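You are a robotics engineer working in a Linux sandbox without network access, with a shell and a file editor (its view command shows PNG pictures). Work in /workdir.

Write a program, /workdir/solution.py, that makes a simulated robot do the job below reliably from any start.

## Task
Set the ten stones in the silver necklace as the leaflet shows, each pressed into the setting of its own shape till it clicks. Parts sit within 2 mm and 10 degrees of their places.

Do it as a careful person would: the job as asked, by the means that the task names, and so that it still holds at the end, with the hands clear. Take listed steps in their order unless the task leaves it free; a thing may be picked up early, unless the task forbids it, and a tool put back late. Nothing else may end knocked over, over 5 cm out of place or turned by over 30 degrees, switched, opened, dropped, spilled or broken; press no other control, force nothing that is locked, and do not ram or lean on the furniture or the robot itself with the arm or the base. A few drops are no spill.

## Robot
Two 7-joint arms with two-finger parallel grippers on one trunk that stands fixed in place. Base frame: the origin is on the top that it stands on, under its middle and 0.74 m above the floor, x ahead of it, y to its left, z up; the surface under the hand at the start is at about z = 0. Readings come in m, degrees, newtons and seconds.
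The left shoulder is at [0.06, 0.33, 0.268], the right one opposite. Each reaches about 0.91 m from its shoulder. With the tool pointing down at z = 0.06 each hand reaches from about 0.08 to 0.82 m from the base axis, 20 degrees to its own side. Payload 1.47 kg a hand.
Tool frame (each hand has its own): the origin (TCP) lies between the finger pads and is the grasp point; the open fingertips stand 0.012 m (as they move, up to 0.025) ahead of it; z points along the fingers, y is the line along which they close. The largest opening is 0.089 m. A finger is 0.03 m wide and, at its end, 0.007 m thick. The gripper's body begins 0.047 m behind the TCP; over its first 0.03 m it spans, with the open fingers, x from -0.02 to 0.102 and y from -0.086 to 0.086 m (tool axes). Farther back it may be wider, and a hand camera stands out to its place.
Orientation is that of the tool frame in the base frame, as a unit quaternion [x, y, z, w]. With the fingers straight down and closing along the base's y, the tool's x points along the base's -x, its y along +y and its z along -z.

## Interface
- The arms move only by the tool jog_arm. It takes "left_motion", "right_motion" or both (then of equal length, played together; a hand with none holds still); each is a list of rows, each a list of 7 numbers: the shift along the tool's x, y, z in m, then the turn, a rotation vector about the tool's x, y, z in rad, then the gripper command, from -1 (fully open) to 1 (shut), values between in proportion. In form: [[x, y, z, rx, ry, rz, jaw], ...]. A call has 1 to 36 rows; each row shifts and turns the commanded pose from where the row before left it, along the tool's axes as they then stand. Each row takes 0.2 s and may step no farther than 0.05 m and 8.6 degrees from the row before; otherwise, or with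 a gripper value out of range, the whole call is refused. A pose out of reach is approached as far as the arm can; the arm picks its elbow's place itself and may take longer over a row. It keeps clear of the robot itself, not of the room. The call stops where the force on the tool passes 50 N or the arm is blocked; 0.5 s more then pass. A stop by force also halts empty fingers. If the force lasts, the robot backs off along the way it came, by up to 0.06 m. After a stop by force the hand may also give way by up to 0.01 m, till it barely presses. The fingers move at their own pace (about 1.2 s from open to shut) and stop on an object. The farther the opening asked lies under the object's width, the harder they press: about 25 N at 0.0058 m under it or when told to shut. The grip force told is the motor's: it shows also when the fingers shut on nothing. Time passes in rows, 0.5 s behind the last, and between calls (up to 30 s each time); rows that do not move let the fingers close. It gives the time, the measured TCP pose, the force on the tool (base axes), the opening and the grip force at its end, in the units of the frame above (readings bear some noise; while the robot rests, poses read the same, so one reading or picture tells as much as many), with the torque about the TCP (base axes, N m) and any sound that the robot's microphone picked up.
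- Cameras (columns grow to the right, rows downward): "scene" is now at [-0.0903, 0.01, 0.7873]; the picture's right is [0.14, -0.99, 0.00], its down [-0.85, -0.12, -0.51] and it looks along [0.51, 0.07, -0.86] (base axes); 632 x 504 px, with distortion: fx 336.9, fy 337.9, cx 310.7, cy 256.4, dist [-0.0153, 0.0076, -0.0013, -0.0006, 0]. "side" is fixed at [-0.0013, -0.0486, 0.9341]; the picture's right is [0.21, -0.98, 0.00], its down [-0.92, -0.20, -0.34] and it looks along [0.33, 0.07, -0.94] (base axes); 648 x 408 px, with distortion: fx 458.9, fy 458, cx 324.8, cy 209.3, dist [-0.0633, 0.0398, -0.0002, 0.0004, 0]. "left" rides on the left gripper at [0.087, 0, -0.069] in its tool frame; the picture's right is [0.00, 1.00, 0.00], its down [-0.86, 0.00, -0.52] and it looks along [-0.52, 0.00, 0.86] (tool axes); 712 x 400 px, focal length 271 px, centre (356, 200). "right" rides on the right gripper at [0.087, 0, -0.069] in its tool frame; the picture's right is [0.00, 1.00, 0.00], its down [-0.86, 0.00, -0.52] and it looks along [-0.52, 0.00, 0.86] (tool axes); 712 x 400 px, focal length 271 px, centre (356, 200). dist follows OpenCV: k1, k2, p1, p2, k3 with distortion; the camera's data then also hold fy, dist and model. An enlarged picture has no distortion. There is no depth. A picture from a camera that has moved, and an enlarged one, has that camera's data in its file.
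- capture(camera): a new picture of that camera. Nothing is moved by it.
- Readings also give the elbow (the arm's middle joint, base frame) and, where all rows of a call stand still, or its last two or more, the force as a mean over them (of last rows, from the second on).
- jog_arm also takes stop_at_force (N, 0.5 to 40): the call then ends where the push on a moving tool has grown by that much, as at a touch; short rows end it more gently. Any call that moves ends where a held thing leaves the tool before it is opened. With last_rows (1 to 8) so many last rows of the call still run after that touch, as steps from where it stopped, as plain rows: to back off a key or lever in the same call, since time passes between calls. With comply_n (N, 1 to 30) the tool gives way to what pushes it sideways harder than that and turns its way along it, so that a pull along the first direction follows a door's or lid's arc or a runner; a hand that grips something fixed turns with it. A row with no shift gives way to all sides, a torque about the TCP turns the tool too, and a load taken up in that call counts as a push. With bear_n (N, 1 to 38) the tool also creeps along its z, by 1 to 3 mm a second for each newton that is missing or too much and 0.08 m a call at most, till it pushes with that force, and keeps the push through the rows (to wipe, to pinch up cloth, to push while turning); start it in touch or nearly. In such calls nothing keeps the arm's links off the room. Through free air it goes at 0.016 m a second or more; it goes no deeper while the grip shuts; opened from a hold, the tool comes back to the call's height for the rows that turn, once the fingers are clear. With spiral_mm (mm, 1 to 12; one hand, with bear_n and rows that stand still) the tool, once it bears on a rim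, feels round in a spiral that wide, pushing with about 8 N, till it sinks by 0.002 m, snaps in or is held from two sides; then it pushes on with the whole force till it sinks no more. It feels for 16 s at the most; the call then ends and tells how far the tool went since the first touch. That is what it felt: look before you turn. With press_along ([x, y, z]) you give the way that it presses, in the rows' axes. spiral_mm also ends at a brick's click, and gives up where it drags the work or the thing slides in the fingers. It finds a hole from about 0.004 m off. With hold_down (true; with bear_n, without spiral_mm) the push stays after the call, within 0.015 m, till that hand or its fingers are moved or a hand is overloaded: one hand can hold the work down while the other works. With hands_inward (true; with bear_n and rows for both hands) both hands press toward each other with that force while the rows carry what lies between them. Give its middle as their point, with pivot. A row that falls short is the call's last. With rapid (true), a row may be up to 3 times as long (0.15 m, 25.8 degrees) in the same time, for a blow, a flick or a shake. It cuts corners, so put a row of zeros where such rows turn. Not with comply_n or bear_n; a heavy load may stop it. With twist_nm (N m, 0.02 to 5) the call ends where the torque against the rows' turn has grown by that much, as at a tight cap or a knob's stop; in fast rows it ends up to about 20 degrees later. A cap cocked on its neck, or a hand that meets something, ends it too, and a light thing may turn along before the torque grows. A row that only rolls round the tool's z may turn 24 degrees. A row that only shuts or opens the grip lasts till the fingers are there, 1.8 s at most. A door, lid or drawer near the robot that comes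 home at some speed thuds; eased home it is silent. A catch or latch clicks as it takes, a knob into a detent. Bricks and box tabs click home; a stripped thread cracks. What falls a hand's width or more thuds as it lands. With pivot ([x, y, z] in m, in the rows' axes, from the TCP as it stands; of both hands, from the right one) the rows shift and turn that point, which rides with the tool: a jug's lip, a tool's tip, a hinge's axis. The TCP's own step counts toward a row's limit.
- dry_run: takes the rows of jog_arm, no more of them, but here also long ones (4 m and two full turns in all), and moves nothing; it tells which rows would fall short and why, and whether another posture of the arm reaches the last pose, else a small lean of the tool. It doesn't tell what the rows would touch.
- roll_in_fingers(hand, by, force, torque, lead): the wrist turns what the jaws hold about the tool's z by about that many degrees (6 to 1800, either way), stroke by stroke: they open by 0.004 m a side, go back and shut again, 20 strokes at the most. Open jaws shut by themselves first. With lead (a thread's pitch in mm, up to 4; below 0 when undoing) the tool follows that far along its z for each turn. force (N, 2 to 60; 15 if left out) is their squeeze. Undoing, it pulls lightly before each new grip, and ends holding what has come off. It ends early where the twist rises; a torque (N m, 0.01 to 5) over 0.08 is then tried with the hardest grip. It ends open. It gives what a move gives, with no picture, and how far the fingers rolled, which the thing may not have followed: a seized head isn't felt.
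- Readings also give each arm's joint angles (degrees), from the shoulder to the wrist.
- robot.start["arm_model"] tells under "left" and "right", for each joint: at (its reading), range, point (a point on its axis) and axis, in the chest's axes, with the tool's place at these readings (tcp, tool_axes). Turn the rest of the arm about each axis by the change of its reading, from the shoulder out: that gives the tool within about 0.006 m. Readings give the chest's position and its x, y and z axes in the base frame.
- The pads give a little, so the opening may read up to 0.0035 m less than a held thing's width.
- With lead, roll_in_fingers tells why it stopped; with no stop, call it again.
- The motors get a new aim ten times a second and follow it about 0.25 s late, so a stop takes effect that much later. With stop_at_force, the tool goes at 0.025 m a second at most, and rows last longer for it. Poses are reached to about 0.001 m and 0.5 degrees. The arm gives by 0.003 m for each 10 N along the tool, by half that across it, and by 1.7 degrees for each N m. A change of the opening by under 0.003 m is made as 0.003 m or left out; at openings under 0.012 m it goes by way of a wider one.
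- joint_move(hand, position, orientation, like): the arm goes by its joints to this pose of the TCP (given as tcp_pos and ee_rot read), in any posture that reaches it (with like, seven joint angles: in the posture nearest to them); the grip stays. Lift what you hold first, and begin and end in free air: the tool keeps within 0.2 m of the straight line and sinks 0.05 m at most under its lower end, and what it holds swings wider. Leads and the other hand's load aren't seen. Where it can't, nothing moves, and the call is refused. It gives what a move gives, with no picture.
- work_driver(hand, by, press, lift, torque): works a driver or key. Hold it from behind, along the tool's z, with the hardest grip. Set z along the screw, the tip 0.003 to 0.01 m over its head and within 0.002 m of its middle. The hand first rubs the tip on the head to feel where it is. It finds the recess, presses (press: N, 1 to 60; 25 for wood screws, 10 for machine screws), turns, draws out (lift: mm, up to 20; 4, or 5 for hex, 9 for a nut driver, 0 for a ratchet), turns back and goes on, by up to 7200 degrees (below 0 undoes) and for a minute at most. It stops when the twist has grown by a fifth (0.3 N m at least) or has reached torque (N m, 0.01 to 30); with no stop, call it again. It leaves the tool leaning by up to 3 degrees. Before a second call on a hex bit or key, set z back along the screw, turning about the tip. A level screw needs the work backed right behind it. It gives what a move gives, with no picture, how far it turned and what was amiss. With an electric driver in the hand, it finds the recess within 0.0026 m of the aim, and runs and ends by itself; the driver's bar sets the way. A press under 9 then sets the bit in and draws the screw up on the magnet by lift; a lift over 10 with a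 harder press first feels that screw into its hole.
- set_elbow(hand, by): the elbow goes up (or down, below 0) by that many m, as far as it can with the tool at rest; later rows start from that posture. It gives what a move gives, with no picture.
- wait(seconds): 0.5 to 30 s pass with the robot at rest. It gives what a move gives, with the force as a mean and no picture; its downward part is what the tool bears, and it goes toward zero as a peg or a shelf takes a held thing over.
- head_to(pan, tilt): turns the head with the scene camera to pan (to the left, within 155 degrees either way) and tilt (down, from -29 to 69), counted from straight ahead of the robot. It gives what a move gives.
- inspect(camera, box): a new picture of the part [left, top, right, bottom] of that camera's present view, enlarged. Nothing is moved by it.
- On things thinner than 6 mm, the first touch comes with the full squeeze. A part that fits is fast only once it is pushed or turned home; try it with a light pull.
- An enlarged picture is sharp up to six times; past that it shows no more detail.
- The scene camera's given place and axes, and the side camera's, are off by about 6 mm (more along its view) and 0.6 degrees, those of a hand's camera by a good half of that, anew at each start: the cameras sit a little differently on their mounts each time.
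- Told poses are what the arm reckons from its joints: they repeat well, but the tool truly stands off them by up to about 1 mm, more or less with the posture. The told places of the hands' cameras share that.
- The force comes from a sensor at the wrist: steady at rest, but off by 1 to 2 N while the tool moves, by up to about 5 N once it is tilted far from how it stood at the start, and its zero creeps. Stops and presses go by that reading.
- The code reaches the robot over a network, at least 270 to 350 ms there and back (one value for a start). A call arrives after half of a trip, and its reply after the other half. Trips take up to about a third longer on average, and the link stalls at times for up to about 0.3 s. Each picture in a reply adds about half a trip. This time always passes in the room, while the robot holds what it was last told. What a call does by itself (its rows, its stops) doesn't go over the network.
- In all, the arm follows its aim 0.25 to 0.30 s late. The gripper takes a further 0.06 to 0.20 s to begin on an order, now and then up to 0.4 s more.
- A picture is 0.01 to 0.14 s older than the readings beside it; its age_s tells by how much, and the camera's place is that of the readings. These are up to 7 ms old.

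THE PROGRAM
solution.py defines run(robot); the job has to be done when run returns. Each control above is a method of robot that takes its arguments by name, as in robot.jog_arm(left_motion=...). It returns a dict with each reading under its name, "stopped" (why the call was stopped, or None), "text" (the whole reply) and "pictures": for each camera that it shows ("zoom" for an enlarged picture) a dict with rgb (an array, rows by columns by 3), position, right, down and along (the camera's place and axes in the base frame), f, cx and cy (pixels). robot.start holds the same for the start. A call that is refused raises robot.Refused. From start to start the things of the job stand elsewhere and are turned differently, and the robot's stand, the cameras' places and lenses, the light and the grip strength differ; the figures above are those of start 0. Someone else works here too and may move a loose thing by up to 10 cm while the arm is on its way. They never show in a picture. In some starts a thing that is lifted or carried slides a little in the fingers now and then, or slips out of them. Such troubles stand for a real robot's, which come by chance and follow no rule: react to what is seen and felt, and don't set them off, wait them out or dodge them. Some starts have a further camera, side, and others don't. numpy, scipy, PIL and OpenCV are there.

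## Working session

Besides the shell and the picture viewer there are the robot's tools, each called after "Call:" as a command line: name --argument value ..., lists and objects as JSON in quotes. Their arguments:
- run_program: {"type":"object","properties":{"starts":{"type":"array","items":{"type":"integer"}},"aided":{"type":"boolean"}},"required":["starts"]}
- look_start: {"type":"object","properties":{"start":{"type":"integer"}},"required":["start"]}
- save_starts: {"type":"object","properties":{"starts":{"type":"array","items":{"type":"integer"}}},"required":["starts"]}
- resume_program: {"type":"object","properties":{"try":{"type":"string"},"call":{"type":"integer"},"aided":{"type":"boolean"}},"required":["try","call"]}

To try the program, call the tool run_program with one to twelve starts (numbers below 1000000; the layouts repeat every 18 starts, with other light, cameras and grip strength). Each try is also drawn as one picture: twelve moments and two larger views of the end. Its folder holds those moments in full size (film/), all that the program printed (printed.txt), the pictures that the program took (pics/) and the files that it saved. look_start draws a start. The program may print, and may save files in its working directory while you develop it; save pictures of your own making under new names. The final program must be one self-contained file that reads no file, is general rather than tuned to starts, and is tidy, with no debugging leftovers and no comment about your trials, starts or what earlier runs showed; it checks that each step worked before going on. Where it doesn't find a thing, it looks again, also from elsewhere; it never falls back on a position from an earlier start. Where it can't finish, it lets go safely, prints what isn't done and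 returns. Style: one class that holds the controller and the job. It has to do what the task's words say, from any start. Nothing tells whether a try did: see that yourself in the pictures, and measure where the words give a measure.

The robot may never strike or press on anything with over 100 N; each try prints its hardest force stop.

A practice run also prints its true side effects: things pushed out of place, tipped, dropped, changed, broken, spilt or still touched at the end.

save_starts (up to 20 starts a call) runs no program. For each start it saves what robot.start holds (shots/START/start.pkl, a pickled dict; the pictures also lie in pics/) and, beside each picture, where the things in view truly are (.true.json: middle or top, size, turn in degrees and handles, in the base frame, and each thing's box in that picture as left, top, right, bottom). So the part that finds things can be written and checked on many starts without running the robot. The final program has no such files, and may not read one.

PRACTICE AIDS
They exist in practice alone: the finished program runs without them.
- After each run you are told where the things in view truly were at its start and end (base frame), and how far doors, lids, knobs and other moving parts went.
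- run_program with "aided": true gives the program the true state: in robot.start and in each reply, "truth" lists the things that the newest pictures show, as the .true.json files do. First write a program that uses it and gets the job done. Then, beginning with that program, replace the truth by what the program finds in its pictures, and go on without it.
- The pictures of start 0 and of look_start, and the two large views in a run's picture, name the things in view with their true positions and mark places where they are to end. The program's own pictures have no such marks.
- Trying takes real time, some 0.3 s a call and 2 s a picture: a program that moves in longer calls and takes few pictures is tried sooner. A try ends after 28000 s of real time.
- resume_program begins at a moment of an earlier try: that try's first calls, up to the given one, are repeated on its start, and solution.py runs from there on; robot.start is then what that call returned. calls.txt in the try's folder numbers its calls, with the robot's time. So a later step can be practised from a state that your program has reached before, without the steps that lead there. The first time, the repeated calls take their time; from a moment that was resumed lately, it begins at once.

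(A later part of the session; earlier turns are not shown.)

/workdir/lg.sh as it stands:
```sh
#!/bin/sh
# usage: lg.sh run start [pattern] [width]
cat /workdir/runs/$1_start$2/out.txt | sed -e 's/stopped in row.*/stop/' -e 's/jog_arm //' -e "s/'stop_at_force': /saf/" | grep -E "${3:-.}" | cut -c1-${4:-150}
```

Call:
run_program --starts '[2052,2053,2054,2057,2058,2060,2064,2065,2066,2067,2068,2069]' --aided true

```text
start 2052: the program ran to its end; ended at 767 s after 455 calls; force stops 0; side effects: none; picture: runs/043_start2052/film.png
truly, at the start (base frame, m): large oval turquoise middle [0.246, 0.187, 0.015], turned -120.0 degrees; amber drop middle [0.381, -0.13, 0.006], turned 93.0 degrees; oval amethyst middle [0.341, -0.226, 0.014], turned -103.0 degrees; oval amethyst middle [0.233, 0.319, 0.006], turned 96.0 degrees; square jade middle [0.321, 0.169, 0.006], turned -42.0 degrees; square jade middle [0.386, -0.235, 0.014], turned -90.0 degrees; six-sided lapis middle [0.301, -0.235, 0.014], turned 82.0 degrees; six-sided lapis middle [0.323, 0.304, 0.014], turned 78.0 degrees; round carnelian middle [0.428, 0.266, 0.006], turned -73.0 degrees; round carnelian middle [0.431, -0.164, 0.007], turned -79.0 degrees; cream stone pad middle [0.33, 0.245, 0.004], turned -90.0 degrees; silver necklace middle [0.36, 0.02, 0.013], turned -90.0 degrees; grey stone pad middle [0.33, -0.205, 0.004], turned -90.0 degrees; necklace leaflet middle [0.619, -0.001, 0.133], turned -91.0 degrees
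truly, at the end (base frame, m): large oval turquoise middle [0.306, 0.02, 0.028], turned 90.0 degrees; amber drop middle [0.264, 0.02, 0.028], turned -90.0 degrees; oval amethyst middle [0.317, -0.018, 0.028], turned 89.0 degrees; oval amethyst middle [0.317, 0.058, 0.028], turned 88.0 degrees; square jade middle [0.337, 0.085, 0.027], turned -90.0 degrees; square jade middle [0.337, -0.045, 0.027], turned 0.0 degrees; six-sided lapis middle [0.364, -0.061, 0.028], turned 30.0 degrees; six-sided lapis middle [0.364, 0.101, 0.028], turned 150.0 degrees; round carnelian middle [0.395, 0.107, 0.028], turned -165.0 degrees; round carnelian middle [0.395, -0.067, 0.028], turned -51.0 degrees
Setback: the jade is not where it was
Setback: the carnelian is not where it was
All ten stones are set.

start 2053: the program ran to its end; ended at 930 s after 544 calls; force stops 0; side effects: none; picture: runs/043_start2053/film.png
truly, at the start (base frame, m): large oval turquoise middle [0.293, 0.268, 0.007], turned -102.0 degrees; amber drop middle [0.303, -0.243, 0.014], turned -16.0 degrees; oval amethyst middle [0.263, -0.31, 0.014], turned -95.0 degrees; oval amethyst middle [0.237, 0.249, 0.014], turned 89.0 degrees; square jade middle [0.306, 0.124, 0.01], turned 43.0 degrees; square jade middle [0.336, -0.285, 0.014], turned -90.0 degrees; six-sided lapis middle [0.281, -0.18, 0.006], turned -147.0 degrees; six-sided lapis middle [0.197, 0.15, 0.014], turned 43.0 degrees; round carnelian middle [0.357, 0.104, 0.006], turned -61.0 degrees; round carnelian middle [0.336, -0.225, 0.014], turned -80.0 degrees; necklace leaflet middle [0.569, -0.027, 0.133], turned -88.0 degrees; silver necklace middle [0.31, -0.03, 0.013], turned -90.0 degrees; cream stone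 pad middle [0.273, 0.192, 0.004], turned -88.0 degrees; grey stone pad middle [0.28, -0.255, 0.004], turned -90.0 degrees
truly, at the end (base frame, m): large oval turquoise middle [0.256, -0.03, 0.028], turned -91.0 degrees; amber drop middle [0.214, -0.03, 0.028], turned -90.0 degrees; oval amethyst middle [0.267, -0.068, 0.028], turned -91.0 degrees; oval amethyst middle [0.267, 0.008, 0.028], turned 91.0 degrees; square jade middle [0.287, 0.035, 0.027], turned 91.0 degrees; square jade middle [0.287, -0.095, 0.027], turned -180.0 degrees; six-sided lapis middle [0.314, -0.111, 0.028], turned 150.0 degrees; six-sided lapis middle [0.314, 0.051, 0.028], turned 30.0 degrees; round carnelian middle [0.345, 0.057, 0.028], turned -153.0 degrees; round carnelian middle [0.345, -0.117, 0.028], turned 173.0 degrees
Setback: the lapis is not where it was
Setback: the carnelian is not where it was
All ten stones are set.

start 2054: the program ran to its end; ended at 950 s after 554 calls; force stops 0; side effects: none; picture: runs/043_start2054/film.png
truly, at the start (base frame, m): large oval turquoise middle [0.427, 0.178, 0.007], turned 117.0 degrees; amber drop middle [0.344, -0.188, 0.014], turned -75.0 degrees; oval amethyst middle [0.27, -0.118, 0.006], turned -85.0 degrees; oval amethyst middle [0.404, 0.315, 0.014], turned -123.0 degrees; square jade middle [0.273, 0.253, 0.014], turned -77.0 degrees; square jade middle [0.386, -0.235, 0.014], turned -90.0 degrees; six-sided lapis middle [0.338, -0.233, 0.014], turned -16.0 degrees; six-sided lapis middle [0.216, 0.309, 0.006], turned 88.0 degrees; round carnelian middle [0.248, 0.217, 0.014], turned 14.0 degrees; round carnelian middle [0.423, -0.277, 0.006], turned -169.0 degrees; necklace leaflet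 middle [0.608, -0.054, 0.133], turned -92.0 degrees; grey stone pad middle [0.33, -0.205, 0.004], turned -90.0 degrees; silver necklace middle [0.36, 0.02, 0.013], turned -90.0 degrees; cream stone pad middle [0.325, 0.266, 0.004], turned -93.0 degrees
truly, at the end (base frame, m): large oval turquoise middle [0.306, 0.02, 0.028], turned 90.0 degrees; amber drop middle [0.264, 0.02, 0.028], turned -90.0 degrees; oval amethyst middle [0.317, 0.058, 0.028], turned 90.0 degrees; oval amethyst middle [0.317, -0.018, 0.028], turned -89.0 degrees; square jade middle [0.337, 0.085, 0.027], turned -90.0 degrees; square jade middle [0.337, -0.045, 0.027], turned -90.0 degrees; six-sided lapis middle [0.364, -0.061, 0.028], turned -30.0 degrees; six-sided lapis middle [0.364, 0.101, 0.028], turned 30.0 degrees; round carnelian middle [0.395, 0.107, 0.028], turned -2.0 degrees; round carnelian middle [0.395, -0.067, 0.028], turned -17.0 degrees
Setback: the left arm was stopped: stopped (left hand): the held thing left the tool
Setback: the left arm was stopped: stopped (left hand): the held thing left the tool
All ten stones are set.

start 2057: the program ran to its end; ended at 910 s after 549 calls; force stops 0; side effects: none; picture: runs/043_start2057/film.png
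truly, at the start (base frame, m): large oval turquoise middle [0.286, 0.215, 0.015], turned -90.0 degrees; amber drop middle [0.24, -0.239, 0.014], turned -118.0 degrees; oval amethyst middle [0.204, -0.141, 0.014], turned 67.0 degrees; oval amethyst middle [0.131, 0.171, 0.006], turned -178.0 degrees; square jade middle [0.232, 0.22, 0.014], turned 162.0 degrees; square jade middle [0.291, -0.243, 0.014], turned -97.0 degrees; six-sided lapis middle [0.206, -0.185, 0.014], turned 114.0 degrees; six-sided lapis middle [0.177, 0.283, 0.014], turned 119.0 degrees; round carnelian middle [0.33, 0.207, 0.006], turned 41.0 degrees; round carnelian middle [0.178, -0.276, 0.007], turned -9.0 degrees; necklace leaflet middle [0.533, 0.039, 0.133], turned -90.0 degrees; silver necklace middle [0.26, 0.02, 0.013], turned -90.0 degrees; grey stone pad middle [0.239, -0.206, 0.004], turned -97.0 degrees; cream stone pad middle [0.23, 0.245, 0.004], turned -90.0 degrees
truly, at the end (base frame, m): large oval turquoise middle [0.206, 0.02, 0.028], turned -91.0 degrees; amber drop middle [0.164, 0.02, 0.028], turned -90.0 degrees; oval amethyst middle [0.217, -0.018, 0.028], turned 90.0 degrees; oval amethyst middle [0.217, 0.058, 0.028], turned 88.0 degrees; square jade middle [0.237, 0.085, 0.027], turned 180.0 degrees; square jade middle [0.237, -0.045, 0.027], turned -180.0 degrees; six-sided lapis middle [0.264, -0.061, 0.028], turned -30.0 degrees; six-sided lapis middle [0.264, 0.101, 0.028], turned -150.0 degrees; round carnelian middle [0.295, 0.107, 0.028], turned 134.0 degrees; round carnelian middle [0.295, -0.067, 0.028], turned -128.0 degrees
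Setback: the fingers did not close on the turquoise
Setback: the turquoise is not where it was
Setback: the amethyst is not where it was
All ten stones are set.

start 2058: the program ran to its end; ended at 897 s after 535 calls; force stops 0; side effects: none; picture: runs/043_start2058/film.png
truly, at the start (base frame, m): large oval turquoise middle [0.381, 0.147, 0.012], turned 76.0 degrees; amber drop middle [0.246, -0.252, 0.014], turned 100.0 degrees; oval amethyst middle [0.233, -0.302, 0.014], turned -109.0 degrees; oval amethyst middle [0.184, 0.16, 0.006], turned -162.0 degrees; square jade middle [0.307, 0.178, 0.014], turned 137.0 degrees; square jade middle [0.345, -0.291, 0.014], turned -84.0 degrees; six-sided lapis middle [0.287, -0.195, 0.009], turned 22.0 degrees; six-sided lapis middle [0.238, 0.271, 0.006], turned 52.0 degrees; round carnelian middle [0.185, 0.26, 0.006], turned 179.0 degrees; round carnelian middle [0.208, -0.182, 0.006], turned -161.0 degrees; necklace leaflet middle [0.563, 0.031, 0.133], turned -90.0 degrees; grey stone pad middle [0.286, -0.266, 0.004], turned -84.0 degrees; silver necklace middle [0.31, -0.03, 0.013], turned -90.0 degrees; cream stone pad middle [0.283, 0.19, 0.004], turned -86.0 degrees
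truly, at the end (base frame, m): large oval turquoise middle [0.256, -0.03, 0.028], turned -90.0 degrees; amber drop middle [0.214, -0.03, 0.028], turned -90.0 degrees; oval amethyst middle [0.267, -0.068, 0.028], turned -90.0 degrees; oval amethyst middle [0.267, 0.008, 0.028], turned 89.0 degrees; square jade middle [0.287, 0.035, 0.027], turned -180.0 degrees; square jade middle [0.287, -0.094, 0.027], turned 0.0 degrees; six-sided lapis middle [0.314, -0.111, 0.028], turned 30.0 degrees; six-sided lapis middle [0.314, 0.051, 0.028], turned 150.0 degrees; round carnelian middle [0.345, 0.057, 0.028], turned -121.0 degrees; round carnelian middle [0.345, -0.117, 0.028], turned -173.0 degrees
Setback: the lapis has turned in the fingers
Setback: the carnelian is not where it was
All ten stones are set.

start 2060: the program ran to its end; ended at 1054 s after 641 calls; force stops 0; side effects: none; picture: runs/043_start2060/film.png
truly, at the start (base frame, m): large oval turquoise middle [0.201, 0.183, 0.015], turned -63.0 degrees; amber drop middle [0.213, -0.253, 0.014], turned -47.0 degrees; oval amethyst middle [0.175, -0.278, 0.014], turned -35.0 degrees; oval amethyst middle [0.132, 0.135, 0.01], turned -71.0 degrees; square jade middle [0.226, 0.135, 0.014], turned -36.0 degrees; square jade middle [0.296, -0.329, 0.014], turned -79.0 degrees; six-sided lapis middle [0.269, -0.216, 0.006], turned 67.0 degrees; six-sided lapis middle [0.308, 0.217, 0.006], turned -98.0 degrees; round carnelian middle [0.262, 0.211, 0.007], turned -179.0 degrees; round carnelian middle [0.325, -0.316, 0.014], turned -162.0 degrees; necklace leaflet middle [0.51, -0.111, 0.133], turned -91.0 degrees; silver necklace middle [0.26, -0.08, 0.013], turned -90.0 degrees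; cream stone pad middle [0.227, 0.136, 0.004], turned -88.0 degrees; grey stone pad middle [0.235, -0.31, 0.004], turned -79.0 degrees
truly, at the end (base frame, m): large oval turquoise middle [0.206, -0.08, 0.028], turned -91.0 degrees; amber drop middle [0.164, -0.08, 0.028], turned -90.0 degrees; oval amethyst middle [0.217, -0.118, 0.028], turned -89.0 degrees; oval amethyst middle [0.217, -0.042, 0.028], turned 91.0 degrees; square jade middle [0.237, -0.015, 0.027], turned -89.0 degrees; square jade middle [0.237, -0.145, 0.027], turned 0.0 degrees; six-sided lapis middle [0.264, -0.161, 0.028], turned 150.0 degrees; six-sided lapis middle [0.264, 0.001, 0.028], turned -150.0 degrees; round carnelian middle [0.295, 0.007, 0.028], turned 76.0 degrees; round carnelian middle [0.295, -0.167, 0.028], turned -147.0 degrees
Setback: the jade does not enter its setting
Setback: the left arm was stopped: stopped (left hand): the held thing left the tool
Setback: the jade does not enter its setting
Setback: the lapis is not where it was
All ten stones are set.

start 2064: the program ran to its end; ended at 839 s after 499 calls; force stops 0; side effects: none; picture: runs/043_start2064/film.png
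truly, at the start (base frame, m): large oval turquoise middle [0.317, 0.154, 0.015], turned 21.0 degrees; amber drop middle [0.281, -0.181, 0.01], turned 6.0 degrees; oval amethyst middle [0.227, -0.264, 0.014], turned -141.0 degrees; oval amethyst middle [0.221, 0.27, 0.006], turned 126.0 degrees; square jade middle [0.224, 0.166, 0.014], turned 38.0 degrees; square jade middle [0.286, -0.285, 0.014], turned -90.0 degrees; six-sided lapis middle [0.179, -0.276, 0.014], turned 7.0 degrees; six-sided lapis middle [0.322, 0.267, 0.006], turned 166.0 degrees; round carnelian middle [0.13, 0.133, 0.006], turned -147.0 degrees; round carnelian middle [0.216, -0.33, 0.006], turned 11.0 degrees; necklace leaflet middle [0.514, 0.038, 0.133], turned -88.0 degrees; grey stone pad middle [0.23, -0.255, 0.004], turned -90.0 degrees; silver necklace middle [0.26, -0.03, 0.013], turned -90.0 degrees; cream stone pad middle [0.23, 0.195, 0.004], turned -90.0 degrees
truly, at the end (base frame, m): large oval turquoise middle [0.206, -0.03, 0.028], turned -89.0 degrees; amber drop middle [0.164, -0.03, 0.028], turned -90.0 degrees; oval amethyst middle [0.217, -0.068, 0.028], turned -89.0 degrees; oval amethyst middle [0.217, 0.008, 0.028], turned -90.0 degrees; square jade middle [0.237, 0.035, 0.027], turned 0.0 degrees; square jade middle [0.237, -0.095, 0.027], turned -90.0 degrees; six-sided lapis middle [0.264, -0.111, 0.028], turned 90.0 degrees; six-sided lapis middle [0.264, 0.051, 0.028], turned -150.0 degrees; round carnelian middle [0.295, 0.057, 0.028], turned -70.0 degrees; round carnelian middle [0.295, -0.117, 0.028], turned 9.0 degrees
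Setback: the carnelian is not where it was
All ten stones are set.

start 2065: the program ran to its end; ended at 805 s after 499 calls; force stops 0; side effects: none; picture: runs/043_start2065/film.png
truly, at the start (base frame, m): large oval turquoise middle [0.394, 0.224, 0.015], turned -99.0 degrees; amber drop middle [0.356, -0.186, 0.014], turned -54.0 degrees; oval amethyst middle [0.36, -0.139, 0.01], turned -41.0 degrees; oval amethyst middle [0.298, 0.305, 0.014], turned 136.0 degrees; square jade middle [0.267, 0.23, 0.014], turned -90.0 degrees; square jade middle [0.391, -0.242, 0.014], turned -95.0 degrees; six-sided lapis middle [0.299, -0.24, 0.014], turned 104.0 degrees; six-sided lapis middle [0.365, 0.316, 0.009], turned -149.0 degrees; round carnelian middle [0.228, 0.222, 0.006], turned 151.0 degrees; round carnelian middle [0.461, -0.196, 0.007], turned 85.0 degrees; cream stone pad middle [0.33, 0.245, 0.004], turned -90.0 degrees; silver necklace middle [0.36, 0.02, 0.013], turned -90.0 degrees; necklace leaflet middle [0.631, 0.007, 0.133], turned -90.0 degrees; grey stone pad middle [0.337, -0.208, 0.004], turned -95.0 degrees
truly, at the end (base frame, m): large oval turquoise middle [0.306, 0.02, 0.028], turned -89.0 degrees; amber drop middle [0.264, 0.02, 0.028], turned -90.0 degrees; oval amethyst middle [0.317, 0.058, 0.028], turned -90.0 degrees; oval amethyst middle [0.317, -0.018, 0.028], turned 89.0 degrees; square jade middle [0.337, 0.085, 0.027], turned -90.0 degrees; square jade middle [0.337, -0.045, 0.027], turned -90.0 degrees; six-sided lapis middle [0.364, -0.061, 0.028], turned 90.0 degrees; six-sided lapis middle [0.364, 0.101, 0.028], turned 30.0 degrees; round carnelian middle [0.395, 0.107, 0.028], turned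 -116.0 degrees; round carnelian middle [0.395, -0.067, 0.028], turned 9.0 degrees
Setback: the left arm was stopped: stopped (left hand): the held thing left the tool
All ten stones are set.

start 2066: the program ran to its end; ended at 1208 s after 727 calls; force stops 0; side effects: none; picture: runs/043_start2066/film.png
truly, at the start (base frame, m): large oval turquoise middle [0.195, 0.165, 0.015], turned -90.0 degrees; amber drop middle [0.25, -0.28, 0.014], turned -42.0 degrees; oval amethyst middle [0.294, -0.263, 0.014], turned 108.0 degrees; oval amethyst middle [0.382, 0.264, 0.01], turned 175.0 degrees; square jade middle [0.251, 0.189, 0.014], turned 33.0 degrees; square jade middle [0.336, -0.285, 0.014], turned -90.0 degrees; six-sided lapis middle [0.224, -0.225, 0.014], turned -70.0 degrees; six-sided lapis middle [0.371, 0.221, 0.014], turned -94.0 degrees; round carnelian middle [0.334, 0.272, 0.006], turned 93.0 degrees; round carnelian middle [0.234, -0.331, 0.007], turned -3.0 degrees; cream stone pad middle [0.282, 0.207, 0.004], turned -96.0 degrees; necklace leaflet middle [0.563, -0.062, 0.133], turned -87.0 degrees; silver necklace middle [0.31, -0.03, 0.013], turned -90.0 degrees; grey stone pad middle [0.28, -0.255, 0.004], turned -90.0 degrees
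truly, at the end (base frame, m): large oval turquoise middle [0.256, -0.03, 0.028], turned -91.0 degrees; amber drop middle [0.214, -0.03, 0.028], turned -90.0 degrees; oval amethyst middle [0.267, 0.008, 0.028], turned -89.0 degrees; oval amethyst middle [0.267, -0.068, 0.028], turned 91.0 degrees; square jade middle [0.287, 0.035, 0.027], turned 0.0 degrees; square jade middle [0.287, -0.095, 0.027], turned -179.0 degrees; six-sided lapis middle [0.314, -0.111, 0.028], turned 150.0 degrees; six-sided lapis middle [0.314, 0.051, 0.028], turned -30.0 degrees; round carnelian middle [0.345, 0.057, 0.028], turned 160.0 degrees; round carnelian middle [0.345, -0.117, 0.028], turned 169.0 degrees
Setback: the carnelian does not enter its setting
Setback: the carnelian does not enter its setting
Setback: the carnelian does not enter its setting
Setback: the carnelian does not enter its setting
Setback: the carnelian does not enter its setting
Setback: the carnelian does not enter its setting
Setback: the carnelian does not enter its setting
Setback: the left arm was stopped: stopped (left hand): the held thing left the tool
All ten stones are set.

start 2067: the program ran to its end; ended at 920 s after 544 calls; force stops 0; side effects: none; picture: runs/043_start2067/film.png
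truly, at the start (base frame, m): large oval turquoise middle [0.354, 0.16, 0.015], turned 17.0 degrees; amber drop middle [0.278, -0.25, 0.014], turned 143.0 degrees; oval amethyst middle [0.325, -0.211, 0.014], turned -137.0 degrees; oval amethyst middle [0.206, 0.214, 0.014], turned -21.0 degrees; square jade middle [0.305, 0.165, 0.014], turned -17.0 degrees; square jade middle [0.335, -0.267, 0.014], turned -86.0 degrees; six-sided lapis middle [0.229, -0.233, 0.014], turned -102.0 degrees; six-sided lapis middle [0.243, 0.268, 0.006], turned -5.0 degrees; round carnelian middle [0.394, 0.23, 0.006], turned 12.0 degrees; round carnelian middle [0.373, -0.189, 0.006], turned -118.0 degrees; necklace leaflet middle [0.554, 0.101, 0.133], turned -88.0 degrees; cream stone pad middle [0.287, 0.197, 0.004], turned -89.0 degrees; grey stone pad middle [0.277, -0.242, 0.004], turned -86.0 degrees; silver necklace middle [0.31, -0.03, 0.013], turned -90.0 degrees
truly, at the end (base frame, m): large oval turquoise middle [0.256, -0.03, 0.028], turned -89.0 degrees; amber drop middle [0.214, -0.03, 0.028], turned -90.0 degrees; oval amethyst middle [0.267, -0.068, 0.028], turned -89.0 degrees; oval amethyst middle [0.267, 0.008, 0.028], turned -88.0 degrees; square jade middle [0.287, 0.035, 0.027], turned 0.0 degrees; square jade middle [0.287, -0.095, 0.027], turned -90.0 degrees; six-sided lapis middle [0.314, -0.111, 0.028], turned 90.0 degrees; six-sided lapis middle [0.314, 0.051, 0.028], turned -30.0 degrees; round carnelian middle [0.345, 0.057, 0.028], turned -81.0 degrees; round carnelian middle [0.345, -0.117, 0.028], turned -163.0 degrees
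Setback: the amber is not where it was
All ten stones are set.

start 2068: the program ran to its end; ended at 972 s after 588 calls; force stops 0; side effects: none; picture: runs/043_start2068/film.png
truly, at the start (base frame, m): large oval turquoise middle [0.223, 0.285, 0.015], turned 163.0 degrees; amber drop middle [0.253, -0.131, 0.009], turned 50.0 degrees; oval amethyst middle [0.231, -0.253, 0.014], turned -83.0 degrees; oval amethyst middle [0.13, 0.178, 0.01], turned 136.0 degrees; square jade middle [0.272, 0.246, 0.014], turned -141.0 degrees; square jade middle [0.286, -0.235, 0.014], turned -90.0 degrees; six-sided lapis middle [0.204, -0.162, 0.014], turned 174.0 degrees; six-sided lapis middle [0.124, 0.223, 0.008], turned 80.0 degrees; round carnelian middle [0.332, 0.238, 0.006], turned 67.0 degrees; round carnelian middle [0.285, -0.197, 0.014], turned -129.0 degrees; necklace leaflet middle [0.51, -0.04, 0.133], turned -87.0 degrees; silver necklace middle [0.26, 0.02, 0.013], turned -90.0 degrees; grey stone pad middle [0.23, -0.205, 0.004], turned -90.0 degrees; cream stone pad middle [0.223, 0.238, 0.004], turned -88.0 degrees
truly, at the end (base frame, m): large oval turquoise middle [0.206, 0.02, 0.028], turned 90.0 degrees; amber drop middle [0.164, 0.02, 0.028], turned -90.0 degrees; oval amethyst middle [0.217, -0.018, 0.028], turned -92.0 degrees; oval amethyst middle [0.217, 0.058, 0.028], turned 88.0 degrees; square jade middle [0.237, 0.085, 0.027], turned -90.0 degrees; square jade middle [0.237, -0.045, 0.027], turned -90.0 degrees; six-sided lapis middle [0.264, -0.061, 0.028], turned 150.0 degrees; six-sided lapis middle [0.264, 0.101, 0.028], turned -90.0 degrees; round carnelian middle [0.295, 0.107, 0.028], turned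 8.0 degrees; round carnelian middle [0.295, -0.067, 0.028], turned 142.0 degrees
Setback: the amber is not where it was
Setback: the right arm finds no free way
Setback: the right arm finds no free way
Setback: the right arm finds no free way
Setback: the jade is not where it was
All ten stones are set.

start 2069: the program ran to its end; ended at 769 s after 473 calls; force stops 0; side effects: none; picture: runs/043_start2069/film.png
truly, at the start (base frame, m): large oval turquoise middle [0.365, 0.338, 0.015], turned 125.0 degrees; amber drop middle [0.329, -0.075, 0.014], turned -104.0 degrees; oval amethyst middle [0.23, -0.079, 0.014], turned 146.0 degrees; oval amethyst middle [0.247, 0.407, 0.014], turned 141.0 degrees; square jade middle [0.302, 0.319, 0.014], turned 128.0 degrees; square jade middle [0.341, -0.133, 0.014], turned -88.0 degrees; six-sided lapis middle [0.215, -0.032, 0.008], turned -178.0 degrees; six-sided lapis middle [0.382, 0.27, 0.006], turned 166.0 degrees; round carnelian middle [0.382, 0.419, 0.006], turned -172.0 degrees; round carnelian middle [0.267, -0.162, 0.014], turned 115.0 degrees; necklace leaflet middle [0.567, 0.176, 0.133], turned -88.0 degrees; silver necklace middle [0.31, 0.12, 0.013], turned -90.0 degrees; grey stone pad middle [0.284, -0.105, 0.004], turned -88.0 degrees; cream stone pad middle [0.28, 0.345, 0.004], turned -90.0 degrees
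truly, at the end (base frame, m): large oval turquoise middle [0.256, 0.12, 0.028], turned 89.0 degrees; amber drop middle [0.214, 0.12, 0.028], turned -90.0 degrees; oval amethyst middle [0.267, 0.158, 0.028], turned -91.0 degrees; oval amethyst middle [0.267, 0.082, 0.028], turned 89.0 degrees; square jade middle [0.287, 0.185, 0.027], turned 90.0 degrees; square jade middle [0.287, 0.055, 0.027], turned 180.0 degrees; six-sided lapis middle [0.314, 0.039, 0.028], turned 30.0 degrees; six-sided lapis middle [0.314, 0.201, 0.028], turned 90.0 degrees; round carnelian middle [0.345, 0.207, 0.028], turned -138.0 degrees; round carnelian middle [0.345, 0.033, 0.028], turned 130.0 degrees
Setback: the lapis is not where it was
Setback: the fingers did not close on the lapis
All ten stones are set.
```

```bash
cd /workdir; for s in 2052 2053 2054 2057 2058 2060 2064 2065 2066 2067 2068 2069; do ./lg.sh 043 $s FINAL 200; done; ./lg.sh 043 2066 . 150 | awk '/work carnelian/{f=1} f' | sed -n 1,90p
```

```text
454 766s FINAL tur 0.0/28/0/0 amb 0.1/28/0/0 ame 0.2/28/1/0 ame 0.2/28/0/0 jad 0.3/27/0/0 jad 0.3/27/0/0 lap 0.4/28/0/0 lap 0.4/28/0/0 car 0.4/28/0/0 car 0.4/28/1/0
543 929s FINAL tur 0.0/28/1/0 amb 0.1/28/0/0 ame 0.2/28/1/0 ame 0.2/28/1/0 jad 0.3/27/1/0 jad 0.3/27/0/0 lap 0.4/28/0/0 lap 0.4/28/0/0 car 0.4/28/2/0 car 0.4/28/0/0
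553 949s FINAL tur 0.0/28/0/0 amb 0.1/28/0/0 ame 0.2/28/0/0 ame 0.2/28/1/0 jad 0.3/27/0/0 jad 0.3/27/0/0 lap 0.4/28/0/0 lap 0.4/28/0/0 car 0.4/28/2/0 car 0.4/28/1/0
548 909s FINAL tur 0.0/28/1/0 amb 0.1/28/0/0 ame 0.2/28/1/0 ame 0.2/28/0/0 jad 0.3/27/0/0 jad 0.3/27/0/0 lap 0.4/28/0/0 lap 0.4/28/0/0 car 0.4/28/1/0 car 0.4/28/0/0
534 897s FINAL tur 0.0/28/0/0 amb 0.1/28/0/0 ame 0.2/28/0/0 ame 0.2/28/0/0 jad 0.3/27/0/0 jad 0.8/27/0/0 lap 0.4/28/0/0 lap 0.4/28/0/0 car 0.4/28/0/0 car 0.4/28/0/0
640 1053s FINAL tur 0.0/28/1/0 amb 0.1/28/0/0 ame 0.2/28/1/0 ame 0.2/28/1/0 jad 0.3/27/1/0 jad 0.3/27/0/0 lap 0.4/28/0/0 lap 0.4/28/0/0 car 0.4/28/0/0 car 0.4/28/3/0
498 838s FINAL tur 0.0/28/1/0 amb 0.1/28/0/0 ame 0.2/28/0/0 ame 0.2/28/1/0 jad 0.3/27/0/0 jad 0.3/27/0/0 lap 0.4/28/0/0 lap 0.4/28/0/0 car 0.4/28/2/0 car 0.4/28/1/0
498 805s FINAL tur 0.0/28/1/0 amb 0.1/28/0/0 ame 0.2/28/0/0 ame 0.2/28/0/0 jad 0.3/27/0/0 jad 0.3/27/0/0 lap 0.4/28/0/0 lap 0.4/28/0/0 car 0.4/28/3/0 car 0.4/28/1/0
726 1208s FINAL tur 0.0/28/1/0 amb 0.1/28/0/0 ame 0.2/28/1/0 ame 0.2/28/1/0 jad 0.3/27/0/0 jad 0.3/27/1/0 lap 0.4/28/0/0 lap 0.4/28/0/0 car 0.4/28/2/0 car 0.4/28/3/0
543 920s FINAL tur 0.0/28/1/0 amb 0.1/28/0/0 ame 0.2/28/2/0 ame 0.2/28/1/0 jad 0.3/27/0/0 jad 0.3/27/0/0 lap 0.4/28/0/0 lap 0.4/28/0/0 car 0.4/28/1/0 car 0.4/28/1/0
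587 972s FINAL tur 0.0/28/0/0 amb 0.1/28/0/0 ame 0.2/28/1/0 ame 0.2/28/2/0 jad 0.3/27/0/0 jad 0.3/27/0/0 lap 0.4/28/0/0 lap 0.4/28/0/0 car 0.4/28/0/0 car 0.4/28/0/0
472 768s FINAL tur 0.0/28/0/0 amb 0.1/28/0/0 ame 0.2/28/1/0 ame 0.2/28/0/0 jad 0.3/27/0/0 jad 0.3/27/0/0 lap 0.4/28/0/0 lap 0.4/28/0/0 car 0.4/28/2/0 car 0.4/28/2/0
374 618s == work carnelian [35.3 87.2  0. ]
387 640s pose right carnelian [334.5 271.5   0.1] tilt 2 yaw -158 sup 0.80 patch 6.7 lead 9.8 TRUE d[-0.  1. -0.] tilt 0 yaw 183.0
387 640s pick right cost 4.5 pitch 0 w 14.0 play 0.0 x -12.0 depth 4.8 RELEASE 0
391 652s   refit [ 0.  -0.1 -0. ] spin -0.3 sup 0.88 patch 11.3 TRUE d[-0.  0. -0.] tilt 0 yaw 183.0
394 658s   width 14.0 held [-11.9   0.   26.9]
400 669s   let go [338.9 -28.1  20. ] tilt 0 yaw 179.7 off [ 73.3 -37.8  -7. ] w 14.0
402 672s == work carnelian [35.3 87.2  0. ]
409 682s pose right carnelian [338.  -27.9  19.9] tilt 0 yaw -150 sup 0.98 patch 7.9 lead 9.2 TRUE d[ 0. -0.  0.] tilt 0 yaw 160.0
409 682s pick right cost 1.7 pitch 0 w 14.0 play 0.0 x 0.0 depth 2.8 
412 688s   refit [-0.   0.2 -0. ] spin -0.3 sup 0.93 patch 9.4 TRUE d[ 0.  0. -0.] tilt 0 yaw 160.0
415 693s   width 14.0 held [ 0.2 -0.  28.2]
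419 699s   necklace [309.4 -30.9] rise -0.7 yaw 0.08 54
420 699s   slide [ 0.8 -0.  -0. ]
424 706s   let go [345.4  56.5  22.9] tilt 0 yaw -60.2 off [ 0.8  0.1 -1.2] w 14.0
427 709s   refit [ 0.9 -0.2 -0. ] spin -0.3 sup 0.98 patch 16.1 TRUE d[-0. -0.  0.] tilt 0 yaw 251.0
430 712s     {saf3} z 58.8 [0.3, -0.3, 0.4] stop
431 714s     {'bear_n': 27} z 57.1 [-3.5, -5.2, 26.3] heard: snap
432 718s == work carnelian [ 35.3 -87.2   0. ]
445 739s pose left carnelian [ 234.  -324.9    7. ] tilt 91 yaw 2 sup 0.72 patch 7.5 lead 13.3 TRUE d[ 0. -0.  0.] tilt 90 yaw 87.0
448 748s pose left carnelian [ 234.3 -325.2    7. ] tilt 90 yaw 178 sup 0.75 patch 7.8 lead 13.4 TRUE d[-0.  0. -0.] tilt 90 yaw 87.0
448 748s pick left cost 9.8 pitch 0 w 14.0 play 0.0 x -8.0 depth 5.8 RELEASE 60
454 765s   refit [-0.6  0.3 -0. ] spin -1.1 sup 0.86 patch 0.7 TRUE d[ 0. -0. -0.] tilt 90 yaw 87.0
457 771s   width 14.0 held [-14.5  -0.1  19.2]
464 782s     {saf3} z 45.2 [-1.9, 0.7, 0.2] stop
465 786s   let go [338.9 -34.1  23.9] tilt 30 yaw 83.4 off [72.7 35.  -0.2] w 14.0
467 788s == work carnelian [ 35.3 -87.2   0. ]
477 802s pose left carnelian [338.4 -33.4  20.2] tilt 2 yaw -134 sup 0.98 patch 5.8 lead 8.3 TRUE d[ 0. -1. -0.] tilt 0 yaw 262.0
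477 802s pick left cost 1.8 pitch 0 w 14.0 play 0.0 x 0.0 depth 2.8 
480 808s   refit [-0.3 -0.6 -0. ] spin -0.2 sup 0.95 patch 54.5 TRUE d[-0. -2. -0.] tilt 0 yaw 262.0
483 814s   width 14.0 held [-1.1 -0.  28.4]
487 819s   necklace [310.3 -30.6] rise 4.0 yaw -0.74 75
488 819s   slide [-0.1  0.   0. ]
491 826s SETBACK the carnelian does not enter its setting work_on/insert
491 826s == work carnelian [ 35.3 -87.2   0. ]
494 829s     {saf3} z 47.6 [-0.1, 0.3, -0.3] stop
495 833s   let go [340.7 -30.8  20. ] tilt 0 yaw -135.4 off [ 73.1 -39.   -8.8] w 14.0
505 846s pose left carnelian [339.6 -31.9  20.2] tilt 1 yaw -65 sup 0.98 patch 7.6 lead 7.4 TRUE d[ 0. -1. -0.] tilt 0 yaw 260.0
505 846s pick left cost 1.7 pitch 0 w 14.0 play 0.0 x 0.0 depth 2.8 
509 853s   refit [-0.2 -0.5 -0. ] spin -0.2 sup 0.90 patch 9.5 TRUE d[ 0. -2. -0.] tilt 0 yaw 260.0
512 858s   width 14.0 held [-0.4 -0.  28.5]
516 864s   necklace [310.3 -30.3] rise 3.3 yaw -0.23 52
517 864s   slide [-0.5 -0.   0. ]
520 870s SETBACK the carnelian does not enter its setting work_on/insert
520 870s == work carnelian [ 35.3 -87.2   0. ]
523 875s   let go [340.5 -30.3  19.9] tilt 0 yaw -150.5 off [ 73.2 -38.4  -8.2] w 14.0
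533 888s pose left carnelian [339.8 -31.2  20.1] tilt 1 yaw -67 sup 0.98 patch 5.8 lead 8.2 TRUE d[ 0. -1. -0.] tilt 0 yaw 174.0
533 888s pick left cost 1.7 pitch 0 w 14.0 play 0.0 x 0.0 depth 2.8 
537 895s   refit [ 0.3 -0.1 -0. ] spin -0.2 sup 0.92 patch 7.8 TRUE d[-0. -1. -0.] tilt 0 yaw 174.0
540 900s   width 14.0 held [-0.5 -0.  28.5]
544 906s   necklace [310.4 -30.2] rise 3.3 yaw -0.24 51
545 906s   slide [-1.5  0.   0. ]
548 912s SETBACK the carnelian does not enter its setting work_on/insert
548 912s == work carnelian [ 35.3 -87.2   0. ]
551 918s   let go [340.  -30.5  19.7] tilt 0 yaw 164.9 off [73.  37.7 -8.3] w 14.0
561 930s pose left carnelian [338.3 -31.6  20.1] tilt 1 yaw -73 sup 0.97 patch 7.2 lead 8.4 TRUE d[ 1. -0. -0.] tilt 0 yaw 46.0
561 930s pick left cost 2.0 pitch 0 w 14.0 play 0.0 x 0.0 depth 2.8 
565 937s   refit [ 0.1 -0.4 -0. ] spin -0.3 sup 0.92 patch 8.0 TRUE d[ 1. -1. -0.] tilt 0 yaw 46.0
568 942s   width 14.0 held [ 0.   0.  28.4]
572 948s   necklace [309.9 -30.3] rise 3.1 yaw -0.23 68
573 948s   slide [-0.2  0.   0. ]
576 954s SETBACK the carnelian does not enter its setting work_on/insert
579 960s   let go [340.  -30.9  20.1] tilt 0 yaw 142.4 off [73.4 37.4 -7.8] w 14.0
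587 972s scan right [309.9 -30.3   0. ] 1
587 972s   necklace [310.2 -29.4] rise -0.2 yaw -0.01 148
589 976s scan right [ 309.  -255.3    3.1] 1
594 985s scan left [309.9 -30.3   0. ] 1
594 985s   necklace [308.3 -28. ] rise 2.0 yaw -0.64 136
597 990s scan left [310.8 194.7   3.1] 1
597 990s == work carnelian [ 35.3 -87.2   0. ]
604 1002s pose left carnelian [339.4 -30.7  20. ] tilt 0 yaw 31 sup 0.98 patch 4.4 lead 10.2 TRUE d[-0. -1. -0.] tilt 0 yaw 262.0
604 1002s pick left cost 2.3 pitch 0 w 14.0 play 0.0 x 0.0 depth 2.8 
607 1008s   refit [-0.2 -0.1 -0. ] spin -0.1 sup 0.92 patch 33.4 TRUE d[-0. -2. -0.] tilt 0 yaw 262.0
610 1014s   width 14.0 held [-0.8  0.  29.4]
614 1018s   necklace [310.4 -30.2] rise 2.7 yaw -0.17 55
615 1018s   slide [-0.1  0.  -0. ]
618 1024s SETBACK the carnelian does not enter its setting work_on/insert
618 1024s == work carnelian [ 35.3 -87.2   0. ]
621 1030s   let go [340.5 -29.5  20.2] tilt 0 yaw 45.3 off [ 73.2 -37.6  -7.3] w 14.0
631 1046s pose left carnelian [340.7 -29.6  20.1] tilt 2 yaw -149 sup 0.96 patch 8.2 lead 6.2 TRUE d[ 0. -1. -0.] tilt 0 yaw -83.0
631 1046s pick left cost 2.2 pitch 0 w 14.0 play 0.0 x 0.0 depth 2.8 
634 1052s   refit [ 0.1 -0.1 -0. ] spin -0.2 sup 0.87 patch 25.6 TRUE d[ 0. -1. -0.] tilt 0 yaw -83.0
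637 1057s   width 14.0 held [ 0.2 -0.  28.8]
641 1062s   necklace [310.2 -30.2] rise 3.3 yaw -0.34 53
642 1062s   slide [-0.2 -0.   0. ]
645 1067s SETBACK the carnelian does not enter its setting work_on/insert
645 1067s == work carnelian [ 35.3 -87.2   0. ]
648 1075s   let go [340.3 -30.4  20. ] tilt 0 yaw -0.6 off [73.5 37.7 -8.1] w 14.0
659 1091s pose left carnelian [340.2 -29.3  19.9] tilt 0 yaw -156 sup 0.97 patch 11.5 lead 8.2 TRUE d[ 1. -1.  0.] tilt 0 yaw 67.0
659 1091s pick left cost 2.3 pitch 0 w 14.0 play 0.0 x 0.0 depth 2.8 
662 1097s   refit [-0.2 -0.4 -0. ] spin -0.3 sup 0.91 patch 16.2 TRUE d[ 0. -1. -0.] tilt 0 yaw 67.0
```

```bash
cd /workdir; ./lg.sh 043 2066 'necklace|HEIGHT|ready|== work|pick |let go|SETBACK' 130 | sed -n 1,62p | grep -v ready; grep ready runs/043_start2066/out.txt | sed 's/.*leaflet/leaflet/' | cut -c1-500; cat parts/30_necklace.py | sed -n 60,165p
```

```text
23 44s   necklace [308.4 -28.4] rise -4.5 yaw -0.18 143
23 44s   necklace [311.2 -31.3] rise -4.5 yaw -0.13 173
23 44s   necklace [310.9 -28.5] rise -4.8 yaw -0.24 167
23 44s   necklace [307.8 -28.6] rise -4.5 yaw -0.18 155
43 77s   necklace [303.5 -31.8] rise 12.4 yaw 0.16 118
43 77s   necklace [306.1 -29.9] rise 7.0 yaw 0.18 68
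43 77s   necklace [310.5 -35.1] rise 11.7 yaw -0.04 144
43 77s   necklace [314.7 -27. ] rise 9.5 yaw -0.97 92
46 83s HEIGHT {'right': -0.3, 'left': -0.8}
46 83s == work turquoise [-54.   0.   0.]
58 102s pick right cost 2.2 pitch 0 w 23.0 play -0.0 x 0.0 depth 3.8 
69 121s   necklace [309.5 -29.6] rise -0.0 yaw 0.06 178
74 128s   let go [255.6 -29.7  22.9] tilt 0 yaw 0.2 off [ 0.1 -0.1 -1.9] w 22.6
82 141s == work amber [-100.5    0.     0. ]
94 161s pick left cost 2.9 pitch 0 w 18.0 play 0.0 x -0.0 depth 3.3 
107 186s   necklace [310.  -28.2] rise 0.4 yaw 0.43 132
112 193s   let go [209.  -29.3  22.6] tilt 4 yaw 0.4 off [-0.5 -0.3 -2.6] w 17.9
120 204s == work amethyst [-43.2  38.2   0. ]
129 218s pick left cost 2.5 pitch 0 w 16.0 play 0.0 x 0.0 depth 2.8 
142 242s   necklace [310.2 -28.7] rise 1.5 yaw 0.18 152
147 249s   let go [265.5   8.6  23.5] tilt 0 yaw -179.7 off [-1.5 -0.7 -2.8] w 16.0
155 260s == work amethyst [-43.2 -38.2   0. ]
164 274s pick right cost 7.9 pitch 10 w 21.9 play 1.1 x 11.0 depth 4.7 RELEASE -30
183 318s   let go [339.7 -28.3  20.7] tilt 7 yaw -38.2 off [ 72.8 -37.6  -5.6] w 21.5
185 321s == work amethyst [-43.2 -38.2   0. ]
198 340s pick left cost 2.1 pitch 0 w 16.0 play -0.0 x 0.0 depth 2.8 
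209 358s   necklace [309.7 -28.6] rise 0.6 yaw 0.26 141
214 365s   let go [266.5 -67.5  22.8] tilt 0 yaw 0.1 off [-0.2 -0.6 -2.6] w 16.0
222 377s == work jade [-23.1  64.8   0. ]
236 398s pick right cost 3.3 pitch 0 w 16.0 play 0.0 x 0.0 depth 2.3 
247 416s   necklace [309.7 -30.3] rise -0.4 yaw 0.02 72
252 424s   let go [287.1  34.6  23.2] tilt 0 yaw 90.1 off [ 0.5  0.2 -1.2] w 16.0
260 436s == work jade [-23.1 -64.8   0. ]
269 449s pick left cost 3.7 pitch 0 w 16.0 play 0.0 x 0.0 depth 2.3 
285 477s   necklace [309.7 -29.2] rise 1.0 yaw 0.08 79
290 484s   let go [287.1 -93.6  22.8] tilt 0 yaw -89.7 off [ 0.4  0.4 -3. ] w 16.0
298 496s == work lapis [ 4.2 81.4  0. ]
310 519s pick right cost 3.0 pitch 0 w 15.6 play -0.0 x -0.0 depth 2.8 
322 538s   necklace [310.  -30.2] rise 0.2 yaw 0.35 93
327 545s   let go [314.   50.7  22.7] tilt 0 yaw -119.7 off [ 0.3 -0.5 -2.3] w 15.6
335 557s == work lapis [  4.2 -81.4   0. ]
349 579s pick left cost 3.4 pitch 0 w 15.6 play -0.0 x 0.0 depth 2.8 
361 599s   necklace [308.7 -28.5] rise 2.2 yaw -0.16 93
366 606s   let go [ 314.4 -110.9   23. ] tilt 0 yaw -60.1 off [ 1.8 -1.  -4. ] w 15.6
374 618s == work carnelian [35.3 87.2  0. ]
387 640s pick right cost 4.5 pitch 0 w 14.0 play 0.0 x -12.0 depth 4.8 RELEASE 0
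400 669s   let go [338.9 -28.1  20. ] tilt 0 yaw 179.7 off [ 73.3 -37.8  -7. ] w 14.0
402 672s == work carnelian [35.3 87.2  0. ]
409 682s pick right cost 1.7 pitch 0 w 14.0 play 0.0 x 0.0 depth 2.8 
419 699s   necklace [309.4 -30.9] rise -0.7 yaw 0.08 54
424 706s   let go [345.4  56.5  22.9] tilt 0 yaw -60.2 off [ 0.8  0.1 -1.2] w 14.0
432 718s == work carnelian [ 35.3 -87.2   0. ]
448 748s pick left cost 9.8 pitch 0 w 14.0 play 0.0 x -8.0 depth 5.8 RELEASE 60
465 786s   let go [338.9 -34.1  23.9] tilt 30 yaw 83.4 off [72.7 35.  -0.2] w 14.0
467 788s == work carnelian [ 35.3 -87.2   0. ]
477 802s pick left cost 1.8 pitch 0 w 14.0 play 0.0 x 0.0 depth 2.8 
487 819s   necklace [310.3 -30.6] rise 4.0 yaw -0.74 75
491 826s SETBACK the carnelian does not enter its setting work_on/insert
491 826s == work carnelian [ 35.3 -87.2   0. ]
495 833s   let go [340.7 -30.8  20. ] tilt 0 yaw -135.4 off [ 73.1 -39.   -8.8] w 14.0
505 846s pick left cost 1.7 pitch 0 w 14.0 play 0.0 x 0.0 depth 2.8 
leaflet_foot=np.float64(0.4641338454329237)) {'right': array([-0.2 ,  4.4 , -2.8 ,  0.09,  0.13, -0.2 ]), 'left': array([-4.8 , -2.1 , 11.8 , -0.25,  0.46, -0.19])} [('carn', array([334., 270.,   7.])), ('amet', array([379., 264.,   7.])), ('jade', array([250., 188.,  15.])), ('lapi', array([ 224., -232.,   15.])), ('lapi', array([370., 221.,  15.])), ('turq', array([194., 164.,  15.])), ('carn', array([ 234., -329.,    7.])), ('amet', array([ 294., -261.,   15.])), ('jade', array([ 335., -284.,
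        line = camera + np.linspace(0.3, 1, 80)[:, None, None] * (ends - camera)
        x, y, z = np.moveaxis(line, -1, 0)
        width = view.opening / 2 + 0.009 + np.clip(0.6 * (0.018 - z), 0, 0.06)
        fingers = (np.abs(x) < FINGER_HALF_WIDTH + MM) & (np.abs(y) < width) & (z < TIP + MM)
        if self.held:
            corners = self.solid(self.held)
            fingers |= ((line > corners.min(0) - 2 * MM) & (line < corners.max(0) + 2 * MM)).all(-1)
        return fingers.any(0)

    def find_edges(self, view, image, points, outward, reach, least):
        """Near each point of an outline, the place where the image rises most steeply outward."""
        pixels = self.project(view, points)
        along = self.project(view, points + 0.1 * MM * np.cross(UP, outward)) - pixels
        across = self.project(view, points + 0.1 * MM * outward) - pixels
        normals = unit(along[:, ::-1] * [1, -1])
        normals *= np.sign((normals * across).sum(1, keepdims=True))
        span = max(3, reach * np.median(np.linalg.norm(along, axis=1)) / (0.1 * MM))
        steps = np.arange(-span, span, 0.25)
        lines = pixels[:, None] + steps[:, None] * normals[:, None]
        slope = gaussian_filter1d(map_coordinates(image, lines.T[::-1], order=1).T, 4, axis=1, order=1) * 4
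        best = slope.argmax(1)
        found = ((lines > 0) & (lines < np.array(image.shape[::-1]) - 1)).all((1, 2))
        found &= (slope.max(1) > least) & (best > 1) & (best < len(steps) - 2) & ~self.behind_gripper(view, points)
        return found, (pixels + steps[best, None] * normals)[found], normals[found]

    def necklace_edges(self, view, necklace, reach):
        """The collar's edges and the empty settings' mouths: model points, pixels and normals."""
        camera = (view.place - [*necklace.middle, 0]) @ turn(necklace.yaw * UP)
        points, outward = [], []
        for (middle, half), sign in zip(COLLAR_EDGES, (1, -1)):
            edge, normals = spread(oval(*half), 140)
            angles = np.arctan2(*(edge / half).T[::-1])
            keep = (np.abs(angles) > 88 * DEG) & (np.abs(angles) < 174 * DEG)
            points += [np.c_[half * np.c_[np.cos(angles), np.sin(angles)] + middle, np.full(140, COLLAR_TOP)][keep]]
            outward += [np.c_[sign * normals, np.zeros(140)][keep]]
        for setting in self.settings:
            if not setting.done:
                edge, normals = (np.c_[part, np.zeros(24)] for part in spread(setting.kind.outline, 24))
                sight = setting.place + edge + RIM_TOP * UP - camera
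                facing = (sight * normals).sum(1, keepdims=True) / -sight[:, 2:]
                lip = np.where(facing > 0, 0.3 * MM * normals - 1.34 * MM * UP, 0.9 * MM * normals)
                keep = np.abs(facing[:, 0]) > 0.45
                points += [(setting.place + edge + RIM_TOP * UP + lip)[keep]]
                outward += [normals[keep]]
        points, outward = np.vstack(points), np.vstack(outward) @ turn(necklace.yaw * UP).T
        brightness = np.log(cv2.GaussianBlur(view.rgb.mean(2), (0, 0), 0.7) + 40)
        found, pixels, normals = self.find_edges(view, brightness, self.placed(necklace, points), outward, reach, 0.04)
        return points[found], pixels, normals

    def edge_misses(self, view, slab, edges):
        """How many pixels the model lies off the edges, less the little that blur shifts them all."""
        points, pixels, normals = edges
        misses = ((self.project(view, self.placed(slab, points)) - pixels) * normals).sum(1)
        return misses - np.clip(np.clip(misses, -1, 2).sum() / max(len(misses), 1), 0, 0.8)

    def fit_slab(self, view, slab, find, reaches, doubt):
        """Shifts and turns a slab till its edges lie on those in the picture. Also gives the edges that agree."""
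        change = np.zeros(4)
        for reach in reaches:
            edges = find(view, self.moved(slab, change), reach)
            change = least_squares(
                lambda guess: np.r_[self.edge_misses(view, self.moved(slab, guess), edges), guess / doubt],
                change, loss="soft_l1", f_scale=0.5, x_scale=doubt, max_nfev=20).x
        slab = self.moved(slab, change)
        agree = np.abs(self.edge_misses(view, slab, edges)) < 1.5
        return slab, tuple(part[agree] for part in edges)

    def fit_necklace(self, view, reach):
        """The necklace as a hand's camera sees it, searched for this far from where it was last."""
        yaws = self.necklace.yaw + np.linspace(-1, 1, 2 * int(reach / 0.004) + 1) * min(4 * reach, 0.7)
        guesses = [self.necklace, self.match_necklace(view, self.necklace.middle, reach, 1.5 * MM, yaws)]
        necklace, edges = max((self.fit_slab(view, guess, self.necklace_edges, np.array([3, 2, 1, 0.6]) * MM,
                                             np.array([5 * MM, 5 * MM, 3 * MM, 3 * DEG])) for guess in guesses),
                              key=lambda fit: len(fit[1][0]))
        if len(edges[0]) < 30:
            raise Setback("the necklace's edges are not clear")
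        return necklace, edges

    def solve_mount(self, views):
        """How a hand's camera truly sits on its mount, and the necklace's place, from several views of it."""
        fits = [self.fit_necklace(view, 0.03) for view in views]
        first = self.moved(fits[0][0], [0, 0, -fits[0][0].rise, 0])
        doubt = np.r_[[4 * MM] * 3, [0.4 * DEG] * 3, 0.02, 0.02, 0.3 * MM, 0.1,
                      [0.15 * MM, 0.15 * MM, 0.15 * MM, 0.05 * DEG] * len(views)]

        def misses(guess):
            return np.concatenate([guess / doubt] + [
                0.3 * self.edge_misses(self.mounted(view, guess[:6]), self.moved(first, guess[6:10] + slack), edges)
                for view, (_, edges), slack in zip(views, fits, guess[10:].reshape(-1, 4))])
        solved = least_squares(misses, np.zeros(len(doubt)), x_scale=doubt, max_nfev=20)
        if np.median(np.abs(solved.fun[len(doubt):])) > 0.2:
            raise Setback("the views of the necklace do not agree")
        return solved.x[:6], self.moved(first, solved.x[6:10])

    def measure_white(self, view):
        """The colour cast of a camera, from the silver of the collar, or else from all that is bright."""
        colours = view.rgb.reshape(-1, 3)
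        if self.necklace:
            points = np.mgrid[-0.08:0.04:0.003, -0.11:0.11:0.003].reshape(2, -1).T
            points = points[self.collar_pattern(points) > 0]
            pixels = self.project(view, self.placed(self.necklace, np.c_[points, np.full(len(points), COLLAR_TOP)]))
            pixels = pixels[((pixels >= 0) & (pixels < view.rgb.shape[1::-1])).all(1)].astype(int)
            colours = view.rgb[pixels[:, 1], pixels[:, 0]]
        white = np.median(colours[colours.sum(1) >= np.median(colours.sum(1))], 0)
        self.white[view.hand] = white / white[1]
```

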